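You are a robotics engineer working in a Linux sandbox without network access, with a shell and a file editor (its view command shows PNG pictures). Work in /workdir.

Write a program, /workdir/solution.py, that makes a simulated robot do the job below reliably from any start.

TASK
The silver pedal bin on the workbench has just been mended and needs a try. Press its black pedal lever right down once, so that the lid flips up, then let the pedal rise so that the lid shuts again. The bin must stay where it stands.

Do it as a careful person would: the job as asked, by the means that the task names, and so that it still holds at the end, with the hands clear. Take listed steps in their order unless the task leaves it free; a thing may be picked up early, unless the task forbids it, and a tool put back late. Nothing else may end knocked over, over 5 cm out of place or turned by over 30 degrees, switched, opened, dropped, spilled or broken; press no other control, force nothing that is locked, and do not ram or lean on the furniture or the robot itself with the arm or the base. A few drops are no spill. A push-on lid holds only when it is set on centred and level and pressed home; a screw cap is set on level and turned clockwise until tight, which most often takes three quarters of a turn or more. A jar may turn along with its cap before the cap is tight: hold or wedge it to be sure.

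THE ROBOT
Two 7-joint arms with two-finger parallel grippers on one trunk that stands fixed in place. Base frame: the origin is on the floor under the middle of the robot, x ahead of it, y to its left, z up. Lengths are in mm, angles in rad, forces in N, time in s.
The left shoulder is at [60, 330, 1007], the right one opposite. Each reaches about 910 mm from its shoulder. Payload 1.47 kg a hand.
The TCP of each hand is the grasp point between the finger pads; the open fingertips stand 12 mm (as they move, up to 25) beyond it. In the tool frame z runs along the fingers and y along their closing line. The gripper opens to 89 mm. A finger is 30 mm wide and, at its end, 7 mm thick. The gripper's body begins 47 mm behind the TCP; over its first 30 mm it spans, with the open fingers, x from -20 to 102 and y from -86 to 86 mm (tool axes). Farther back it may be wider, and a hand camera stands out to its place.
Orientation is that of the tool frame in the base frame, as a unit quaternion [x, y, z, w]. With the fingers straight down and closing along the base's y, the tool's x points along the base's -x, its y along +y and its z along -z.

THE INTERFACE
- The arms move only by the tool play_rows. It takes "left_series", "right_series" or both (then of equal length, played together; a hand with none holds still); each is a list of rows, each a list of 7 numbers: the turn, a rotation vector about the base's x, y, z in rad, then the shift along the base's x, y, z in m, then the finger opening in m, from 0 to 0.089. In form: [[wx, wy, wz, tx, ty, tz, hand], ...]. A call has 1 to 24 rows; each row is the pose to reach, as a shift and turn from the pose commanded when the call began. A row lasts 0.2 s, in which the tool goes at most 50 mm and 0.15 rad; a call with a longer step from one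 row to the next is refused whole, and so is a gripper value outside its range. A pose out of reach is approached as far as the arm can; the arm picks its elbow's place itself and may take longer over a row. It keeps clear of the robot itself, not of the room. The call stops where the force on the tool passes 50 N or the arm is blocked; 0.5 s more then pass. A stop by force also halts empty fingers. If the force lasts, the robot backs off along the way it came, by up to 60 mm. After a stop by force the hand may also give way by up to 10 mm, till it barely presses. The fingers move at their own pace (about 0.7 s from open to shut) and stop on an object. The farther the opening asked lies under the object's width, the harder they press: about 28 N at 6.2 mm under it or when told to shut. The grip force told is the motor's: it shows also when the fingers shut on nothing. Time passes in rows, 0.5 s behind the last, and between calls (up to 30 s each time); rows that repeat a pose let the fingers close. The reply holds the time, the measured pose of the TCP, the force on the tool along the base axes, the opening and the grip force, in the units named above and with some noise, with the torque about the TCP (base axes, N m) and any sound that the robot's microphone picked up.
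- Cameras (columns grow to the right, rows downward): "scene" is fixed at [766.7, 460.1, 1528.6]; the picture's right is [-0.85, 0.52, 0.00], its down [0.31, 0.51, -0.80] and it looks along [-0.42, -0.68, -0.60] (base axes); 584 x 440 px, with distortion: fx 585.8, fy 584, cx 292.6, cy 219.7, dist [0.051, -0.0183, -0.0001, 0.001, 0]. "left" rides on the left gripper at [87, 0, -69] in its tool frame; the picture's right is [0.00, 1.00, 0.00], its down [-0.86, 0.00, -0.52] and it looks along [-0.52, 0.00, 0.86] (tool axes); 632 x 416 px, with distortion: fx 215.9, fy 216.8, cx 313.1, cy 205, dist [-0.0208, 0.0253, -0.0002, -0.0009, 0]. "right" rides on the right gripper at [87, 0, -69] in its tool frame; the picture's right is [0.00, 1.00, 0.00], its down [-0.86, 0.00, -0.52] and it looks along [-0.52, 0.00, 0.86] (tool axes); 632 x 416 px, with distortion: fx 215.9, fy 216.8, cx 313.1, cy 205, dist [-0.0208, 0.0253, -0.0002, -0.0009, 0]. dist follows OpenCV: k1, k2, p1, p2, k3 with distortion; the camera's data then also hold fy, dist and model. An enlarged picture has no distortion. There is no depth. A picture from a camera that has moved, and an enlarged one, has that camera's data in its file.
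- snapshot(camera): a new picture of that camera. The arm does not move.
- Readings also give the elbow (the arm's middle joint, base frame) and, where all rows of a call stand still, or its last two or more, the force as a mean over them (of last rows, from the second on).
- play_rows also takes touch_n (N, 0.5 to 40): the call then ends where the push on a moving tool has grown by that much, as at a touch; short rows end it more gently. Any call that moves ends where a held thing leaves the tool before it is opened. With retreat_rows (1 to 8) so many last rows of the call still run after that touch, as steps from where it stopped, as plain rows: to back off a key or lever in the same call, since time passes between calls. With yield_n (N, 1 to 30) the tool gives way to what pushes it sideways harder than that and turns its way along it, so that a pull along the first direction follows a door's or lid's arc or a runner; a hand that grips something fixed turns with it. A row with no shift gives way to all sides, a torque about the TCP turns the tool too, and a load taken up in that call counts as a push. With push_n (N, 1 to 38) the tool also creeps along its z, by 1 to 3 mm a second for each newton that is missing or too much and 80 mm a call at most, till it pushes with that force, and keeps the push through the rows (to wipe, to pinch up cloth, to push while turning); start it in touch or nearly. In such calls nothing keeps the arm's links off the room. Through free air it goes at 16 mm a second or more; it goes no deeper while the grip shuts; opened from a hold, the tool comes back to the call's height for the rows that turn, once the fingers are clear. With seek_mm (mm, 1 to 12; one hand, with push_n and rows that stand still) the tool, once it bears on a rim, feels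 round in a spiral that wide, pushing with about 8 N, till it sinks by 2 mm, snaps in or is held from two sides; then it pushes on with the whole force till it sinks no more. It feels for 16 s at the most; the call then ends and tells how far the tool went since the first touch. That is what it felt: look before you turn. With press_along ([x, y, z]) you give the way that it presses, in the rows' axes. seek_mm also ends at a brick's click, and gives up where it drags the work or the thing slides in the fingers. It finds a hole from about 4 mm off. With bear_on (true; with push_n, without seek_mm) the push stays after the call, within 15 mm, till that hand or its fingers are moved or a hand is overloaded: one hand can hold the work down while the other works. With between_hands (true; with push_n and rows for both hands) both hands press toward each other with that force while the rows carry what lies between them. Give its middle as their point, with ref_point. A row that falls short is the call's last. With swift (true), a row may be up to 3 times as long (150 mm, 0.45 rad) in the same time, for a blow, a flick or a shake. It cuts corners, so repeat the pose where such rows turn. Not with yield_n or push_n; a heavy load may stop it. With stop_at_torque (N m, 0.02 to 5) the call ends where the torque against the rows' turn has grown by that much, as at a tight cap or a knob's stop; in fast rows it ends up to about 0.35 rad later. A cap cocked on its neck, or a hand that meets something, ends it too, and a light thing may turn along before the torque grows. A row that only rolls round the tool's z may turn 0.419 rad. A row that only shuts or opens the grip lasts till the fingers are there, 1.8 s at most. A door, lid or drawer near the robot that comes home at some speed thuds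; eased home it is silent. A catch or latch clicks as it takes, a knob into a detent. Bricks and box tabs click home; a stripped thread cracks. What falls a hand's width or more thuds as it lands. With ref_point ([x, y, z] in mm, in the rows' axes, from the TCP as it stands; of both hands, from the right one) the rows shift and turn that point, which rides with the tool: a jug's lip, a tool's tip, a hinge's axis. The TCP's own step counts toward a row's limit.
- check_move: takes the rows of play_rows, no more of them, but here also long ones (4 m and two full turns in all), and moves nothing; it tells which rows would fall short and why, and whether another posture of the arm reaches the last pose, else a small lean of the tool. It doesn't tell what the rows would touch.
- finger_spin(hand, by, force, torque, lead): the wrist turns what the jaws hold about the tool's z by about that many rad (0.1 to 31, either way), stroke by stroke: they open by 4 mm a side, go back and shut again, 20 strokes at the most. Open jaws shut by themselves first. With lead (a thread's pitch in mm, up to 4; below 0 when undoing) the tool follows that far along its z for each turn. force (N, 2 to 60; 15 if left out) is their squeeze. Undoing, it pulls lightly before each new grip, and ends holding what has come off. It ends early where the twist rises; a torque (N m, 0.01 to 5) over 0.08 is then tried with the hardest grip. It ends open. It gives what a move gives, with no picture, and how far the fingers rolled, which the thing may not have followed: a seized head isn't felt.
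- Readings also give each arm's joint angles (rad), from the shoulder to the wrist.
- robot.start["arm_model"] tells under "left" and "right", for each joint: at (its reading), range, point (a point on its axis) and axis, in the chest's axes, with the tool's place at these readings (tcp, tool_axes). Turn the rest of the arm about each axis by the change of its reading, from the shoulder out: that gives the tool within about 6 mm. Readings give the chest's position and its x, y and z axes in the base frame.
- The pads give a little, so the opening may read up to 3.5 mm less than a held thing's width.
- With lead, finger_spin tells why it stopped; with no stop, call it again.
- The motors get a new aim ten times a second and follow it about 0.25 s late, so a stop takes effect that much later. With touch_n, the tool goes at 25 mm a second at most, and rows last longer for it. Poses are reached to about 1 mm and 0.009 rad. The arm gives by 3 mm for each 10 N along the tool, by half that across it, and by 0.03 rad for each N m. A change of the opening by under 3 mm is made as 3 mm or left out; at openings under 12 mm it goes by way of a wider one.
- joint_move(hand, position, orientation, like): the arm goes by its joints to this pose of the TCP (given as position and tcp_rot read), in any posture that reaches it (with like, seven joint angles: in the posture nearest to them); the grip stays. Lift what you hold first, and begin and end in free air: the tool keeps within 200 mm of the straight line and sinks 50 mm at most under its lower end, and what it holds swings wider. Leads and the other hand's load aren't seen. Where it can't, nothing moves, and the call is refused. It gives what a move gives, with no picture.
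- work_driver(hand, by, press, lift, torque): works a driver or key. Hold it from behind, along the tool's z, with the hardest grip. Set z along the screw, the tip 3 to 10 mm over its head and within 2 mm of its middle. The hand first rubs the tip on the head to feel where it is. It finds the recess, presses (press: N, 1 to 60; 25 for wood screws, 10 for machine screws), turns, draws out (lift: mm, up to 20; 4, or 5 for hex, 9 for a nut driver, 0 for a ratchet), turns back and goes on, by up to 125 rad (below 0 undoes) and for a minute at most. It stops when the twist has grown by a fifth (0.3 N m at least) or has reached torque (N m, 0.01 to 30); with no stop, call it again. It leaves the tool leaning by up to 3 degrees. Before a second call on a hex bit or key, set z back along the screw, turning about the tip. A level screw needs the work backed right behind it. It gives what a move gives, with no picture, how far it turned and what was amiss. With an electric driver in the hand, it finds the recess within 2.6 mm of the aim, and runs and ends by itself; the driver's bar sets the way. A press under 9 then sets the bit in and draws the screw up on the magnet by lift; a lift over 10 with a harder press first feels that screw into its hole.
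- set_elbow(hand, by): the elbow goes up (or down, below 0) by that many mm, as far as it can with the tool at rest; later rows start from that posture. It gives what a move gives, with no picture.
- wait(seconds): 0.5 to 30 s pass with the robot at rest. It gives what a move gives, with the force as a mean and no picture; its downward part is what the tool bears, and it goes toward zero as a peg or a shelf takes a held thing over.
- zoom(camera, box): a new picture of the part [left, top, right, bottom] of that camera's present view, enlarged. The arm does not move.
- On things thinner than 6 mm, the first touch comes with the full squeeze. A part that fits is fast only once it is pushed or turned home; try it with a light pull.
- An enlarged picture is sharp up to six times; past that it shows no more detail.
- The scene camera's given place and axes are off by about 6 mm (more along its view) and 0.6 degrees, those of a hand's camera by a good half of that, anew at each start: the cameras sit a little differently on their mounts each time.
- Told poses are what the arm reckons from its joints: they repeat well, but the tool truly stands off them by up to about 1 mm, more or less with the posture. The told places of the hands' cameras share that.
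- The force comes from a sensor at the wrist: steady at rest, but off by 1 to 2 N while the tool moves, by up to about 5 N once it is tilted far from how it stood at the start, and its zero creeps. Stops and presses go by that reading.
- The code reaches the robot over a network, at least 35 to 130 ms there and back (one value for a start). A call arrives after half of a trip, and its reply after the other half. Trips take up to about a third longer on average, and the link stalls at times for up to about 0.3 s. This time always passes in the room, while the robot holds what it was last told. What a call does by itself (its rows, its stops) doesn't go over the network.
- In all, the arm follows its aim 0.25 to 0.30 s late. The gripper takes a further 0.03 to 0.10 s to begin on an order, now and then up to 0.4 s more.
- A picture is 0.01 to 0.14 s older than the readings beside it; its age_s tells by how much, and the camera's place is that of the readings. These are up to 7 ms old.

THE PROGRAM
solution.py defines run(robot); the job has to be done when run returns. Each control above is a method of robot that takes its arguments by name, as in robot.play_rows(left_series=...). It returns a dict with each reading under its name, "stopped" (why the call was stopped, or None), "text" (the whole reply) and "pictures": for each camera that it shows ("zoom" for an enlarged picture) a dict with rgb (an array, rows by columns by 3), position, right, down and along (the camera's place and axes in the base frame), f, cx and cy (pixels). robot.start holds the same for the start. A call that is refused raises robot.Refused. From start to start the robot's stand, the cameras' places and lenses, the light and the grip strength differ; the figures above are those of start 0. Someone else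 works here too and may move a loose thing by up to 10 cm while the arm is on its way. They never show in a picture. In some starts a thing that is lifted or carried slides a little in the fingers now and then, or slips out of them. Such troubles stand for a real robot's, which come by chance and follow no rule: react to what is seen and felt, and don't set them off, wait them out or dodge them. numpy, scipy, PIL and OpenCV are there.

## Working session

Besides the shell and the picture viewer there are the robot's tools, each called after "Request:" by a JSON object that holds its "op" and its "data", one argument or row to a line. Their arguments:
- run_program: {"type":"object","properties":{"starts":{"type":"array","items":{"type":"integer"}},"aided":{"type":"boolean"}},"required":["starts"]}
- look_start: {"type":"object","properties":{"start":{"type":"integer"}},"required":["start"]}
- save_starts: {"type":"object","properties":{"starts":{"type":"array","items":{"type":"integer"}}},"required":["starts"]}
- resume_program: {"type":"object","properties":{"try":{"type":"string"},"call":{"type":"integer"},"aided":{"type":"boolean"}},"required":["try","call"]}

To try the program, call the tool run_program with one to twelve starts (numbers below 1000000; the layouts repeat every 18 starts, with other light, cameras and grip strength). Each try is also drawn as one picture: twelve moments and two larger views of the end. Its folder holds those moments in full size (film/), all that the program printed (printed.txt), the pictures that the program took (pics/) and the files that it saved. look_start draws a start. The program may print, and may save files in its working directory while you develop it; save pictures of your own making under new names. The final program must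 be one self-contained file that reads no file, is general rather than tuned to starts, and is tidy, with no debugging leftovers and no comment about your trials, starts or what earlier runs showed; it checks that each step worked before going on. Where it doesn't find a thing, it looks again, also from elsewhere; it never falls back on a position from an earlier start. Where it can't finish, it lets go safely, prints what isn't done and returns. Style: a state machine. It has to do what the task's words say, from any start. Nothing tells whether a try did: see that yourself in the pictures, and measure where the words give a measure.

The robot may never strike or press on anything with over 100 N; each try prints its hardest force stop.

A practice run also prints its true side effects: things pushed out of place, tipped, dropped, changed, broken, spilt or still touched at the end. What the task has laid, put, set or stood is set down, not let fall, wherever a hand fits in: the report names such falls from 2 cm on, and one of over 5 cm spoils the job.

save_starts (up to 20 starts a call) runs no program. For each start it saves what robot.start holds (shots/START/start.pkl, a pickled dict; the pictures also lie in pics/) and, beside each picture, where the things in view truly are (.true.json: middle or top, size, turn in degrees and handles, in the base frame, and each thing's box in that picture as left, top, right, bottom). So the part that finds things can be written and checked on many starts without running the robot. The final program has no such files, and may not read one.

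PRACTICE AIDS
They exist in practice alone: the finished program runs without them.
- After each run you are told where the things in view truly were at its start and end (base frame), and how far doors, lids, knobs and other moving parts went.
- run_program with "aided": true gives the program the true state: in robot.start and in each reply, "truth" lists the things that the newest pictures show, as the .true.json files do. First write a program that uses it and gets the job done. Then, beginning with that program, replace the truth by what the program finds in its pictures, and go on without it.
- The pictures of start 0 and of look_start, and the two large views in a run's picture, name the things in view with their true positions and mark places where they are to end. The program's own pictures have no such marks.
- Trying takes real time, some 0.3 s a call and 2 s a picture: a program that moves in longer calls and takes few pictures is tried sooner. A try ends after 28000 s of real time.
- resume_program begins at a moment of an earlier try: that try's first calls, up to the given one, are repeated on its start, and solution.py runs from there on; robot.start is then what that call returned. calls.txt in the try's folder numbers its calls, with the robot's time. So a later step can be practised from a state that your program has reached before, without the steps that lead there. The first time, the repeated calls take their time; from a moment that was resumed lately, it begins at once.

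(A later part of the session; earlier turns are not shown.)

```bash
cd /workdir && cat solution.py
```

```text
"""Try a pedal bin: press its pedal right down once, see the lid flip up, and ease it shut.

Both hand cameras find the bin by fitting its shape. One hand then presses the pedal with
its shut fingertips, leaning away from the bin's wall, while the other watches the lid.
Lengths are in mm and forces in N. A pose of the bin is [x, y, z, yaw] of its pedal plate.
"""
import cv2
import numpy as np
from scipy.ndimage import map_coordinates
from scipy.spatial.transform import Rotation

# The bin's shape in the pedal's frame: origin in the middle of the plate, x toward the bin.
PLATE_HALF = np.array([25.0, 45.0, 4.0])
PLATE_CORNER = 10.0
PLATE_TOP = 5.0
BIN_AXIS = 150.0
BIN_RADIUS = 126.0
FOOT_RING = (-39.0, -13.0)
LID_HEIGHT = 310.0
LID_DOME = 30.0

# The hands.
SIDE = {"left": 1.0, "right": -1.0}
OPEN, SHUT = 0.089, 0.0
MAX_ROWS = 24
FINGERTIP = np.array([15.0, 0.0, 25.0])  # edge of the shut fingertips that presses, tool frame
# Outline of one shut finger as its camera sees it: (y, z) to (y, z) in the tool's plane x = 15.
FINGER_OUTLINE = [((1.8, 22.7), (5.5, 22.7)), ((6.3, 21.0), (6.3, 7.0)), ((7.8, 4.6), (11.3, 4.6)),
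                  ((12.1, 3.0), (12.1, -16.0)), ((18.5, -29.5), (26.0, -37.0))]
PRESS_LEAN = np.radians(35)

# Survey poses of the left hand (the right one mirrors them): position, lean, turn in degrees.
SURVEYS = [((350, 230, 1250), 45, -25), ((330, 150, 1180), 35, -10),
           ((350, 300, 1320), 35, -10), ((300, 200, 1300), 55, -20)]
SEARCH_BOX = ((420, 900), (-450, 450), (720, 1120))

# Places of the fingertips in the pedal's frame.
PRESS_POINT = np.array([-10.0, 0.0, PLATE_TOP])
WAY_IN = [PRESS_POINT + offset for offset in ([-130, 0, 110], [-35, 0, 110], [0, 0, 25])]
ON_PEDAL = np.array([7.0, 12.0, 7.0])  # how far they may be off the press point

# Limits for what is seen.
MIN_PLATE_FIT, MIN_RING_FIT, MIN_FINGER_FIT = 0.3, 0.7, 0.4
MAX_JUMP = 25.0  # between two looks; more means that the bin was moved
LID_UP = 45.0  # degrees

# The stroke.
GUARD_FORCE, TOUCH_FORCE, MAX_PRESS_FORCE = 6.0, 3.0, 35.0
PRESS_STEP, MIN_STROKE, MAX_STROKE, MAX_DEPTH = 3.0, 15.0, 45.0, 80.0
RISE_PER_ROW, SETTLE_PER_ROW, SETTLE_DEPTH = 1.0, 0.2, 16.0
MAX_APPROACHES = 5


# ---------------------------------------------------------------- seeing

def to_base(poses, points):
    """Points of the pedal's frame in the base frame; poses [..., 4] broadcast over points."""
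    poses, points = np.asarray(poses, float), np.asarray(points, float)
    cos, sin = np.cos(poses[..., 3]), np.sin(poses[..., 3])
    x, y, z = np.moveaxis(points, -1, 0)
    return np.stack([poses[..., 0] + cos * x - sin * y,
                     poses[..., 1] + sin * x + cos * y,
                     poses[..., 2] + z], axis=-1)


def to_pedal(poses, point):
    """A point of the base frame in the pedal's frame of each pose."""
    x, y, z = np.moveaxis(point - poses[..., :3], -1, 0)
    cos, sin = np.cos(poses[..., 3]), np.sin(poses[..., 3])
    return np.stack([cos * x + sin * y, cos * y - sin * x, z], axis=-1)


class View:
    """One picture, as log brightness, with its camera."""

    def __init__(self, picture):
        self.camera = picture
        self.position = np.asarray(picture["position"], float)
        self.axes = np.array([picture["right"], picture["down"], picture["along"]], float)
        grey = picture["rgb"].astype(np.float32).mean(axis=2)
        self.shade = cv2.GaussianBlur(np.log(grey + 8.0), (0, 0), 0.7)

    def project(self, points):
        """Columns and rows of base-frame points; far off the picture where not in view."""
        camera = self.camera
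        x, y, z = np.moveaxis((points - self.position) @ self.axes.T, -1, 0)
        ahead = z > 0.3 * np.hypot(x, y)
        z = np.where(ahead, z, np.inf)
        x, y = x / z, y / z
        k1, k2, p1, p2, k3 = camera.get("dist", np.zeros(5))
        r2 = x * x + y * y
        radial = 1 + r2 * (k1 + r2 * (k2 + r2 * k3))
        x, y = (x * radial + 2 * p1 * x * y + p2 * (r2 + 2 * x * x),
                y * radial + 2 * p2 * x * y + p1 * (r2 + 2 * y * y))
        return (np.where(ahead, camera["cx"] + camera["f"] * x, -1e4),
                np.where(ahead, camera["cy"] + camera.get("fy", camera["f"]) * y, -1e4))

    def sample(self, image, points):
        """The image's values at base-frame points, NaN where they are not in the picture."""
        columns, rows = self.project(points)
        return map_coordinates(image, [rows, columns], order=1, cval=np.nan)

    def hull(self, points):
        """Mask of the convex hull of base-frame points."""
        mask = np.zeros(self.shade.shape, np.uint8)
        pixels = np.round(np.stack(self.project(points), axis=-1)).astype(np.int32)
        cv2.fillConvexPoly(mask, cv2.convexHull(pixels), 1)
        return mask > 0


def plate_outline():
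    """Points round the pedal plate, and their outward normals."""
    half = PLATE_HALF[:2]
    points, normals = [], []
    for sign in (-1, 1):
        for along in np.linspace(-1, 1, 8) * (half[1] - PLATE_CORNER):
            points.append([sign * half[0], along, 0])
            normals.append([sign, 0, 0])
        for along in np.linspace(-1, 1, 5) * (half[0] - PLATE_CORNER):
            points.append([along, sign * half[1], 0])
            normals.append([0, sign, 0])
        for other in (-1, 1):
            corner = np.array([sign, other])
            points.append([*(corner * (half - PLATE_CORNER * (1 - 0.5 ** 0.5))), 0])
            normals.append([*(corner * 0.5 ** 0.5), 0])
    return np.array(points, float), np.array(normals, float)


def ring_outline():
    """Points on both edges of the foot ring, the wall's normals there, and ways off the ring."""
    angles = np.radians(np.arange(80, 281, 10))
    radial = np.stack([np.cos(angles), np.sin(angles), 0 * angles], axis=-1)
    points = [BIN_RADIUS * radial + [BIN_AXIS, 0, height] for height in FOOT_RING]
    off = [np.tile([0.0, 0.0, sign], (len(angles), 1)) for sign in (-1, 1)]
    return np.vstack(points), np.vstack([radial, radial]), np.vstack(off)


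PLATE_POINTS, PLATE_NORMALS = plate_outline()
RING_POINTS, RING_NORMALS, RING_OFF = ring_outline()


def edge_contrast(view, poses, points, offsets):
    """From -1 to 1: how much brighter the picture is just outside edge points than inside."""
    outside = view.sample(view.shade, to_base(poses, points + offsets))
    inside = view.sample(view.shade, to_base(poses, points - offsets))
    return np.nan_to_num(np.tanh((outside - inside) / 0.3))


def shape_fit(view, poses, margin):
    """How well the black plate and the black foot ring show at each of these poses."""
    poses = np.atleast_2d(poses)[:, None, :]
    eye = to_pedal(poses, view.position)

    side_shows = ((eye - PLATE_POINTS) * PLATE_NORMALS).sum(axis=-1) > 0
    silhouette = PLATE_POINTS + np.where(side_shows, -1, 1)[..., None] * [0, 0, PLATE_HALF[2]]
    plate = edge_contrast(view, poses, silhouette, margin * PLATE_NORMALS).clip(0).mean(axis=1)

    sight = eye - RING_POINTS
    facing = (sight * RING_NORMALS).sum(axis=-1) > 0.1 * np.linalg.norm(sight, axis=-1)
    rise = np.maximum(sight[..., 2:], 1.0)
    at_plate = RING_POINTS - sight * RING_POINTS[:, 2:] / rise
    shows = facing & (np.abs(at_plate[..., :2]) > PLATE_HALF[:2] + 5).any(axis=-1)
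    ring = edge_contrast(view, poses, RING_POINTS, 1.5 * margin * RING_OFF)
    return plate, (ring * shows).sum(axis=1) / np.maximum(shows.sum(axis=1), 6)


def total_fit(views, poses, margin):
    """One score for each pose, over all views."""
    fits = [shape_fit(view, poses, margin) for view in views]
    return np.mean([plate + 0.6 * ring for plate, ring in fits], axis=0)


def maximise(score, guess, unit, margins):
    """Cross-entropy search near the guess for the best score(candidates, margin), coarse to fine."""
    random = np.random.default_rng(0)
    unit = np.asarray(unit, float)
    for margin in margins:
        spread = np.diag((1.5 * margin * unit) ** 2)
        for _ in range(7):
            candidates = random.multivariate_normal(guess, spread, 400)
            best = candidates[np.argsort(-score(candidates, margin))[:40]]
            spread = (best - guess).T @ (best - guess) / len(best) + np.diag((0.1 * unit) ** 2)
            guess = best.mean(axis=0)
    return guess


def refine(views, pose, margins):
    """The best fitting pose of the bin near this one."""
    return maximise(lambda poses, margin: total_fit(views, poses, margin),
                    pose, (1, 1, 1, 0.008), margins)


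def align_to_fingers(view, position, rotation):
    """Correct a hand camera's told place, so that the shut fingers fall where they show."""
    points, normals = [], []
    for start, end in np.array(FINGER_OUTLINE):
        along = (end - start) / np.linalg.norm(end - start)
        for side in (-1, 1):
            points += [[FINGERTIP[0], side * y, z] for y, z in np.linspace(start, end, 4)]
            normals += [[0, -side * along[1], along[0]]] * 4
    points, normals = position + rotation.apply(points), rotation.apply(normals)

    def fit(shifts, margin):
        edges = points - shifts[:, None]
        outside = view.sample(view.shade, edges + margin * normals)
        inside = view.sample(view.shade, edges - margin * normals)
        return np.nan_to_num(np.tanh(outside - inside)).mean(axis=1)

    shift = maximise(fit, np.zeros(3), (1, 1, 1), (4.0, 2.0, 0.8))
    if fit(shift[None], 2.0)[0] > MIN_FINGER_FIT:
        view.position = view.position + shift


def shows_bin(views, pose, margin):
    """Whether the views show both the plate and the foot ring at this pose."""
    plate, ring = np.mean([shape_fit(view, pose, margin) for view in views], axis=(0, 2))
    return bool(plate > MIN_PLATE_FIT and ring > MIN_RING_FIT)


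def find_bin(views):
    """Search the whole space before the robot for the bin; its pose, or None."""
    axes = [np.arange(low, high, 7.0) for low, high in SEARCH_BOX]
    places = np.stack(np.meshgrid(*axes), axis=-1).reshape(-1, 3)
    kernel = cv2.getStructuringElement(cv2.MORPH_ELLIPSE, (41, 41))
    for view in views:
        darkness = cv2.morphologyEx(view.shade, cv2.MORPH_BLACKHAT, kernel)
        places = places[view.sample(darkness, places) > 0.3]
        before = np.fmax(*(view.sample(view.shade, places + [-50, y, 0]) for y in (-40, 40)))
        places = places[before - view.sample(view.shade, places) > 0.5]
    if not len(places):
        return None
    poses, fits = [], []
    for yaw in np.radians(np.arange(-60, 61, 12)):
        turned = np.column_stack([places, np.full(len(places), yaw)])
        for chunk in np.array_split(turned, len(turned) // 4000 + 1):
            poses.append(chunk)
            fits.append(total_fit(views, chunk, 7.0))
    poses, fits = np.vstack(poses), np.concatenate(fits)
    found = []
    while len(found) < 3 and len(poses):
        best = poses[np.argmax(fits)]
        found.append(refine(views, best, (6.0, 4.0)))
        apart = np.linalg.norm(poses[:, :3] - best[:3], axis=1) > 30
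        poses, fits = poses[apart], fits[apart]
    pose = found[int(np.argmax(total_fit(views, np.array(found), 4.0)))]
    return pose if shows_bin(views, pose, 6.0) else None


def track_bin(view, expected):
    """The bin's pose in a close view; None if it isn't about where it is expected."""
    pose = refine([view], expected, (5.0, 3.0, 2.0))
    near = np.linalg.norm(pose[:3] - expected[:3]) < MAX_JUMP
    return pose if near and shows_bin([view], pose, 4.0) else None


def lid_points(pose, degrees):
    """The rim and the crown of the lid, swung up about its rear hinge, in the base frame."""
    turns = np.linspace(0, 2 * np.pi, 36, endpoint=False)
    circle = np.stack([np.cos(turns), np.sin(turns), 0 * turns], axis=-1) * BIN_RADIUS
    lid = np.vstack([circle, 0.5 * circle + [0, 0, LID_DOME]]) - [BIN_RADIUS, 0, 0]
    swung = Rotation.from_euler("y", degrees, degrees=True).apply(lid)
    return to_base(pose, swung + [BIN_AXIS + BIN_RADIUS, 0, LID_HEIGHT])


def changed_pixels(before, now):
    """Mask of what differs between two pictures of a camera at rest."""
    difference = now.shade - before.shade
    difference -= np.median(difference)
    return cv2.GaussianBlur(np.abs(difference), (0, 0), 1.5) > 0.06


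def lid_angle(before, now, pose):
    """How many degrees the lid stands open, given a picture of it shut; 0 if none shows."""
    changed = changed_pixels(before, now)
    angles = np.arange(0, 101, 2)
    masks = [now.hull(lid_points(pose, angle)) for angle in angles]
    changed &= np.any(masks, axis=0) & ~masks[0]
    overlap = [(changed & mask).sum() / max((changed | mask & ~masks[0]).sum(), 1)
               for mask in masks]
    return float(angles[np.argmax(overlap)]) if max(overlap) > 0.3 else 0.0


def lid_is_shut(before, now, pose):
    """Whether the lid looks as it did when it was shut."""
    zone = now.hull(np.vstack([lid_points(pose, 0), lid_points(pose, 5)]))
    return bool(zone.any() and changed_pixels(before, now)[zone].mean() < 0.15)


# ---------------------------------------------------------------- moving

def leaning(lean, yaw):
    """Tool orientation: fingers down, leant forward by lean, then turned about the vertical."""
    return Rotation.from_euler("yz", [np.pi - lean, yaw])


class Arms:
    """The robot's controls in terms of poses, with the newest readings."""

    def __init__(self, robot):
        self.robot = robot
        self.readings = robot.start

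    def position(self, hand):
        return np.array(self.readings[f"{hand}_position"], float)

    def rotation(self, hand):
        return Rotation.from_quat(self.readings[f"{hand}_tcp_rot"])

    def fingertip(self, hand):
        return self.position(hand) + self.rotation(hand).apply(FINGERTIP)

    def upward_force(self, hand):
        mean = self.readings.get(f"{hand}_mean force")
        return (self.readings[f"{hand}_wrist_force"] if mean is None else mean)[2]

    def view(self, hand):
        return View(self.robot.snapshot(camera=hand)["pictures"][hand])

    def close_view(self, hand):
        """A picture from a shut hand, its camera's place corrected by the fingers in it."""
        view = self.view(hand)
        align_to_fingers(view, self.position(hand), self.rotation(hand))
        return view

    def rest(self, seconds):
        self.readings = self.robot.wait(seconds=seconds)

    def play(self, series, **options):
        """Play rows, given by hand; False if the call was stopped."""
        series = {f"{hand}_series": np.asarray(rows).tolist() for hand, rows in series.items()}
        self.readings = self.robot.play_rows(**series, **options)
        return not self.readings["stopped"]

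    def move(self, goals, **options):
        """Go straight to (position, rotation, opening), given by hand; True on arrival."""
        ways = {hand: np.concatenate([(rotation * self.rotation(hand).inv()).as_rotvec(),
                                      (position - self.position(hand)) / 1000])
                for hand, (position, rotation, _) in goals.items()}
        count = max(max(np.linalg.norm(way[:3]) / 0.1, np.linalg.norm(way[3:]) / 0.03)
                    for way in ways.values())
        count = int(np.clip(np.ceil(count), 2, MAX_ROWS - 2))
        shares = np.minimum(np.arange(1, count + 3) / count, 1.0)
        series = {hand: [[*(share * way), goals[hand][2]] for share in shares]
                  for hand, way in ways.items()}
        return self.play(series, **options) and all(
            np.linalg.norm(goal[0] - self.position(hand)) < 5 for hand, goal in goals.items())

    def shift_up(self, hand, heights, **options):
        """Take the shut hand through these heights over its commanded place, one a row."""
        return self.play({hand: [[0, 0, 0, 0, 0, z / 1000, SHUT] for z in heights]}, **options)


# ---------------------------------------------------------------- the job

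class PedalBinTrial:
    """State machine: each state does one step, checks it, and returns the next state."""

    def __init__(self, robot):
        self.arms = Arms(robot)
        self.pose = None          # of the bin
        self.presser = None
        self.watcher = None
        self.lid_before = None    # the watcher's picture of the shut lid
        self.near_bin = False     # the pressing hand is on its way in, or there
        self.depth = 0.0          # commanded depth under the first touch
        self.pressed = False
        self.approaches = 0
        self.faults = []

    def run(self):
        state = self.survey
        while state is not None:
            try:
                state = state()
            except self.arms.robot.Refused as refusal:
                state = self.after_refusal(state, refusal)
        if not self.pressed:
            self.faults.append("the pedal was not pressed, so the lid was not tried")
        if self.faults:
            print("Not done: " + "; ".join(self.faults) + ".")
        else:
            print("Done: the pedal went right down once, the lid flipped up and shut again.")

    def after_refusal(self, state, refusal):
        """The state that lets go safely after a call was refused in this one."""
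        self.faults.append(f"a call was refused in the step '{state.__name__}' ({refusal})")
        if state == self.withdraw:
            return None
        return self.release if self.depth > 0 and state != self.release else self.withdraw

    def fingertips_to(self, point, **options):
        """Bring the presser's fingertips to a point of the pedal's frame."""
        rotation = leaning(PRESS_LEAN, self.pose[3])
        position = to_base(self.pose, point) - rotation.apply(FINGERTIP)
        return self.arms.move({self.presser: (position, rotation, SHUT)}, **options)

    def look_at_pedal(self):
        """The bin's pose as the presser's camera shows it now; None if it has gone."""
        return track_bin(self.arms.close_view(self.presser), self.pose)

    def miss(self, pose, point):
        """How far the presser's fingertips are from a point of the pedal's frame, by axis."""
        return to_pedal(pose, self.arms.fingertip(self.presser)) - point

    def back_out(self):
        """Take the presser up and back from the bin; True when it is clear."""
        if self.near_bin:
            self.near_bin = not self.fingertips_to(WAY_IN[0])
        return not self.near_bin

    def survey(self):
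        """Find the bin with both hand cameras, from one viewpoint after another."""
        for (x, y, z), lean, turn in SURVEYS:
            self.arms.move({
                hand: (np.array([x, side * y, z]), leaning(*np.radians([lean, side * turn])), OPEN)
                for hand, side in SIDE.items()})
            self.pose = find_bin([self.arms.view(hand) for hand in SIDE])
            if self.pose is not None:
                return self.take_posts
        self.faults.append("the bin was not found")
        return None

    def take_posts(self):
        """The nearer hand goes before the pedal; the other one aims its camera at the lid."""
        self.presser, self.watcher = ("left", "right") if self.pose[1] > 0 else ("right", "left")
        lid = to_base(self.pose, [BIN_AXIS, 0, LID_HEIGHT])
        post = np.array([np.clip(lid[0] - 380, 300, 400),
                         self.pose[1] + SIDE[self.watcher] * 250, lid[2] + 40])
        aim = leaning(np.radians(55), np.arctan2(lid[1] - post[1], lid[0] - post[0]))
        if not self.arms.move({self.watcher: (post, aim, OPEN)}):
            print("The watching hand fell short of its post; it watches from where it is.")
        return self.approach if self.fingertips_to(WAY_IN[0]) else self.start_over

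    def approach(self):
        """Come over the pedal in guarded stages, finding it anew at each."""
        for point in WAY_IN[1:]:
            pose = self.look_at_pedal()
            if pose is None:
                return self.start_over
            self.pose, self.near_bin = pose, True
            if not self.fingertips_to(point, touch_n=GUARD_FORCE):
                return self.start_over
        return self.aim

    def aim(self):
        """Keep a picture of the shut lid, and make sure the fingertips are over the pedal."""
        for _ in range(3):
            self.lid_before = self.arms.view(self.watcher)
            pose = self.look_at_pedal()
            if pose is None:
                break
            self.pose = pose
            if np.linalg.norm(self.miss(pose, WAY_IN[-1])[:2]) < 3:
                return self.touch
            if not self.fingertips_to(WAY_IN[-1], touch_n=GUARD_FORCE):
                break
        return self.start_over

    def touch(self):
        """Lower the fingertips till they meet something, and see that it is the pedal."""
        gap = self.miss(self.pose, PRESS_POINT)[2]
        heights = -np.linspace(0, gap + 10, 17)[1:]
        if self.arms.shift_up(self.presser, heights, touch_n=TOUCH_FORCE):
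            return self.start_over
        pose = self.look_at_pedal()
        if pose is None or (np.abs(self.miss(pose, PRESS_POINT)) > ON_PEDAL).any():
            return self.start_over
        return self.press

    def start_over(self):
        """The pedal isn't where it was seen, or is not to be reached: back off and look again."""
        self.approaches += 1
        if self.back_out() and self.approaches < MAX_APPROACHES:
            return self.survey
        self.faults.append("the fingers could not be set on the pedal")
        return self.withdraw

    def press(self):
        """Push down step by step till the pedal has made its stroke and gives no further."""
        arms, hand = self.arms, self.presser
        top, zero = arms.position(hand)[2], arms.upward_force(hand)
        strokes, forces = [0.0], [0.0]
        while strokes[-1] < MAX_STROKE and forces[-1] < MAX_PRESS_FORCE and self.depth < MAX_DEPTH:
            self.depth += PRESS_STEP
            free = arms.shift_up(hand, [-PRESS_STEP] * 3)
            strokes.append(top - arms.position(hand)[2])
            forces.append(arms.upward_force(hand) - zero)
            self.pressed |= strokes[-1] > 5
            if (strokes[-1] > MIN_STROKE and strokes[-1] - strokes[-3] < 1.5
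                    and forces[-1] - forces[-3] > 4):
                print(f"The pedal is at its stop: {strokes[-1]:.0f} mm down, {forces[-1]:.0f} N.")
                return self.check_open
            if not free:
                break
        self.faults.append(f"no end of the pedal's stroke was felt ({strokes[-1]:.0f} mm down, "
                           f"{forces[-1]:.0f} N)")
        return self.check_open

    def check_open(self):
        """With the pedal held down, see that the lid is up."""
        for _ in range(3):
            self.arms.rest(0.5)
            angle = lid_angle(self.lid_before, self.arms.view(self.watcher), self.pose)
            if angle >= LID_UP:
                print(f"The lid is up, at about {angle:.0f} degrees.")
                return self.release
        self.faults.append("the lid was not seen to flip up")
        return self.release

    def release(self):
        """Let the pedal rise slowly, so that the lid settles, and lift the fingers off it."""
        depths = np.concatenate([np.arange(self.depth, SETTLE_DEPTH, -RISE_PER_ROW),
                                 np.arange(min(self.depth, SETTLE_DEPTH), 0, -SETTLE_PER_ROW), [0]])
        for rows in np.array_split(depths, len(depths) // MAX_ROWS + 1):
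            self.arms.shift_up(self.presser, self.depth - rows)
            self.depth = rows[-1]
        self.fingertips_to(WAY_IN[-1])
        return self.check_shut

    def check_shut(self):
        """See that the lid is shut, the pedal is up and the bin stands where it stood."""
        for _ in range(4):
            self.arms.rest(1.0)
            if lid_is_shut(self.lid_before, self.arms.view(self.watcher), self.pose):
                break
        else:
            self.faults.append("the lid was not seen to shut")
        pose = self.look_at_pedal()
        if pose is None or np.linalg.norm(pose[:3] - self.pose[:3]) > 8:
            self.faults.append("the pedal is not back where it was: it stuck, or the bin moved")
        return self.withdraw

    def withdraw(self):
        """End with the hands clear of the bin."""
        if not self.back_out():
            self.faults.append("the hand could not be drawn clear of the bin")
        return None


def run(robot):
    PedalBinTrial(robot).run()
```

View /workdir/runs/009_start3047/film.png

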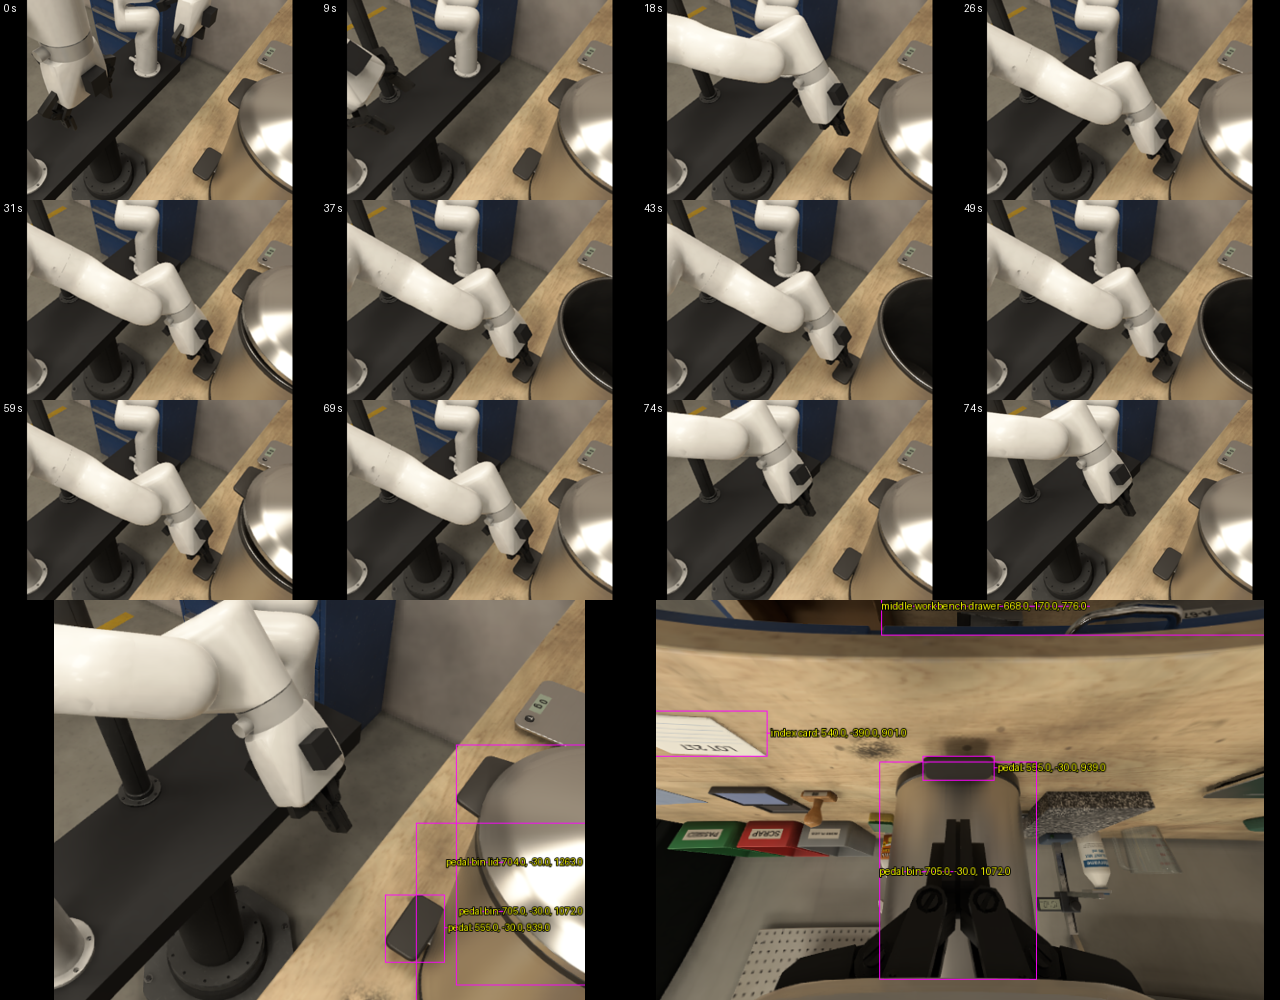

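```bash
cd /workdir && cmp solution.py runs/009_start3047/solution.py && echo same && python3 - <<'E'
import glob,os,re
from PIL import Image, ImageDraw
rows=[]
for d in sorted(glob.glob('runs/009_start*'), key=lambda s:int(s.split('start')[1])):
    fs=sorted(glob.glob(d+'/pics/*.png'))
    print(d,[os.path.basename(f) for f in fs[-3:]], open(d+'/printed.txt').read().replace('\n',' | '))
    rows.append((d,fs[-3],fs[-2]))
w,h=316,208
M=Image.new('RGB',(w*6,h*4))
for i,(d,a,b) in enumerate(rows):
    for j,f in enumerate((a,b)):
        im=Image.open(f).convert('RGB').resize((w,h))
        ImageDraw.Draw(im).text((4,4),d.split('_')[1]+(' held' if j==0 else ' released'),fill=(255,0,0))
        M.paste(im,(((i%3)*2+j)*w,(i//3)*h))
M.save('final_check.png')
E
```

```text
same
runs/009_start1009 ['035_right.png', '047_right.png', '048_left.png'] The pedal is at its stop: 29 mm down, 15 N. | The lid is up, at about 66 degrees. | Done: the pedal went right down once, the lid flipped up and shut again. | 
runs/009_start2028 ['036_left.png', '048_left.png', '049_right.png'] The pedal is at its stop: 29 mm down, 14 N. | The lid is up, at about 66 degrees. | Done: the pedal went right down once, the lid flipped up and shut again. | 
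runs/009_start3047 ['035_left.png', '046_left.png', '047_right.png'] The pedal is at its stop: 29 mm down, 17 N. | The lid is up, at about 60 degrees. | Done: the pedal went right down once, the lid flipped up and shut again. | 
runs/009_start4066 ['035_left.png', '048_left.png', '049_right.png'] The pedal is at its stop: 29 mm down, 17 N. | The lid is up, at about 68 degrees. | Done: the pedal went right down once, the lid flipped up and shut again. | 
runs/009_start5085 ['035_left.png', '046_left.png', '047_right.png'] The pedal is at its stop: 29 mm down, 14 N. | The lid is up, at about 68 degrees. | Done: the pedal went right down once, the lid flipped up and shut again. | 
runs/009_start6104 ['035_left.png', '046_left.png', '047_right.png'] The pedal is at its stop: 30 mm down, 18 N. | The lid is up, at about 70 degrees. | Done: the pedal went right down once, the lid flipped up and shut again. | 
runs/009_start7123 ['035_right.png', '047_right.png', '048_left.png'] The pedal is at its stop: 29 mm down, 16 N. | The lid is up, at about 68 degrees. | Done: the pedal went right down once, the lid flipped up and shut again. | 
runs/009_start8142 ['035_left.png', '046_left.png', '047_right.png'] The pedal is at its stop: 29 mm down, 16 N. | The lid is up, at about 64 degrees. | Done: the pedal went right down once, the lid flipped up and shut again. | 
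runs/009_start9161 ['035_left.png', '046_left.png', '047_right.png'] The pedal is at its stop: 29 mm down, 13 N. | The lid is up, at about 68 degrees. | Done: the pedal went right down once, the lid flipped up and shut again. | 
runs/009_start10180 ['034_right.png', '045_right.png', '046_left.png'] The pedal is at its stop: 29 mm down, 12 N. | The lid is up, at about 64 degrees. | Done: the pedal went right down once, the lid flipped up and shut again. | 
runs/009_start11199 ['035_left.png', '046_left.png', '047_right.png'] The pedal is at its stop: 29 mm down, 16 N. | The lid is up, at about 64 degrees. | Done: the pedal went right down once, the lid flipped up and shut again. | 
runs/009_start12218 ['035_left.png', '047_left.png', '048_right.png'] The pedal is at its stop: 29 mm down, 17 N. | The lid is up, at about 68 degrees. | Done: the pedal went right down once, the lid flipped up and shut again. | 
```

View /workdir/final_check.png

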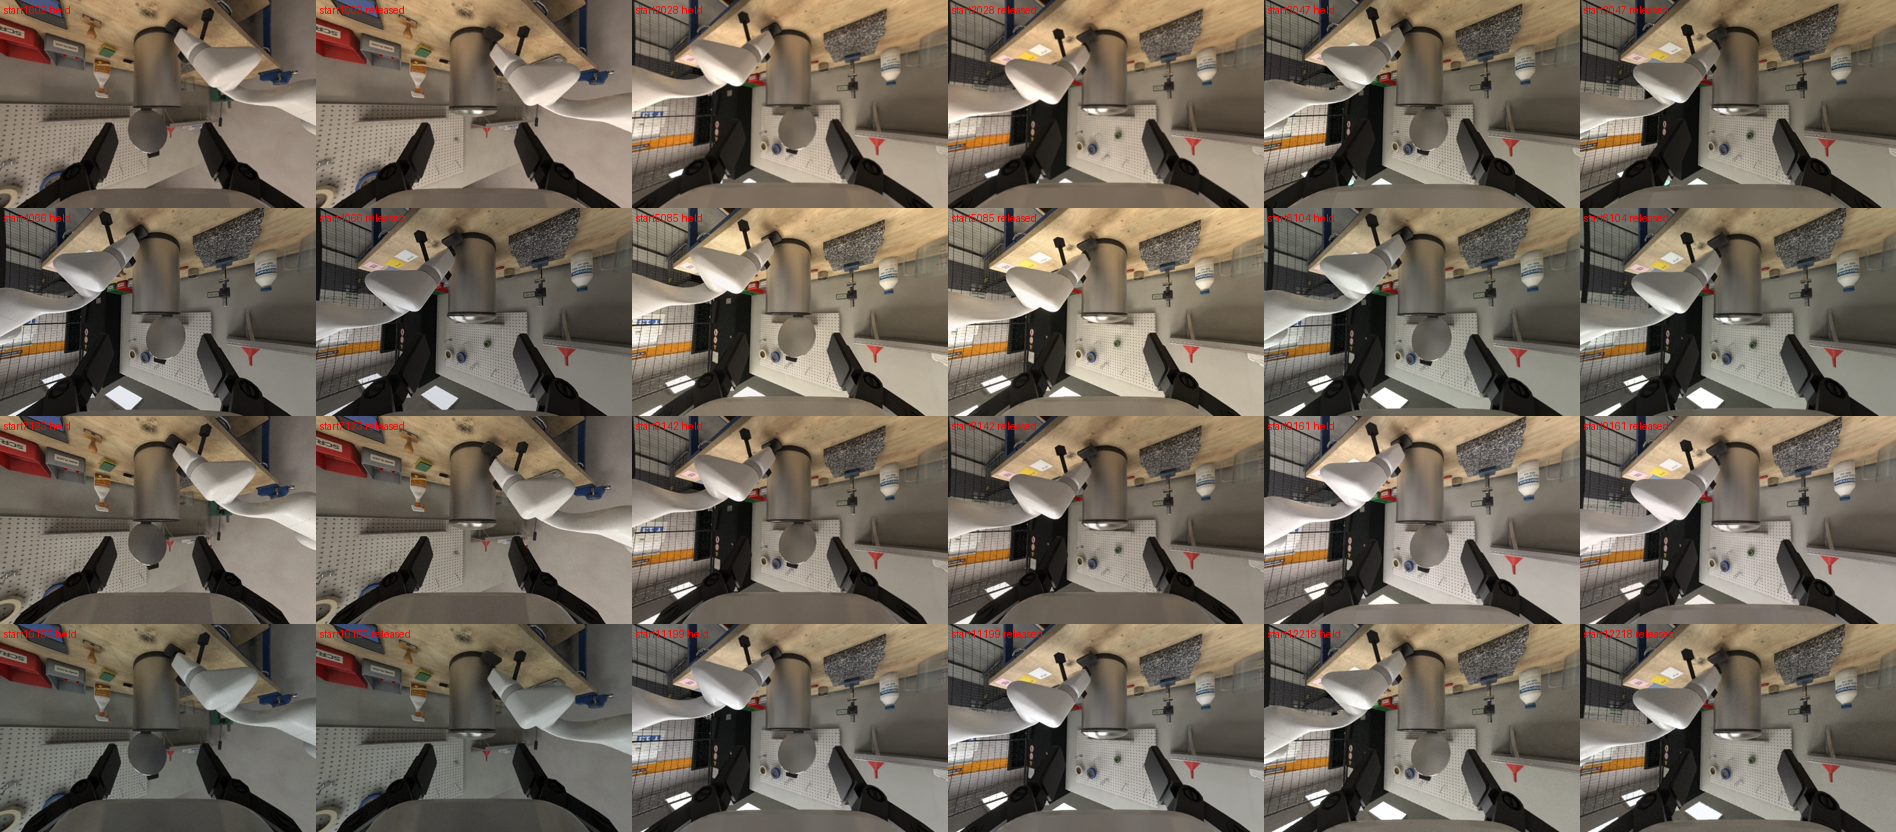

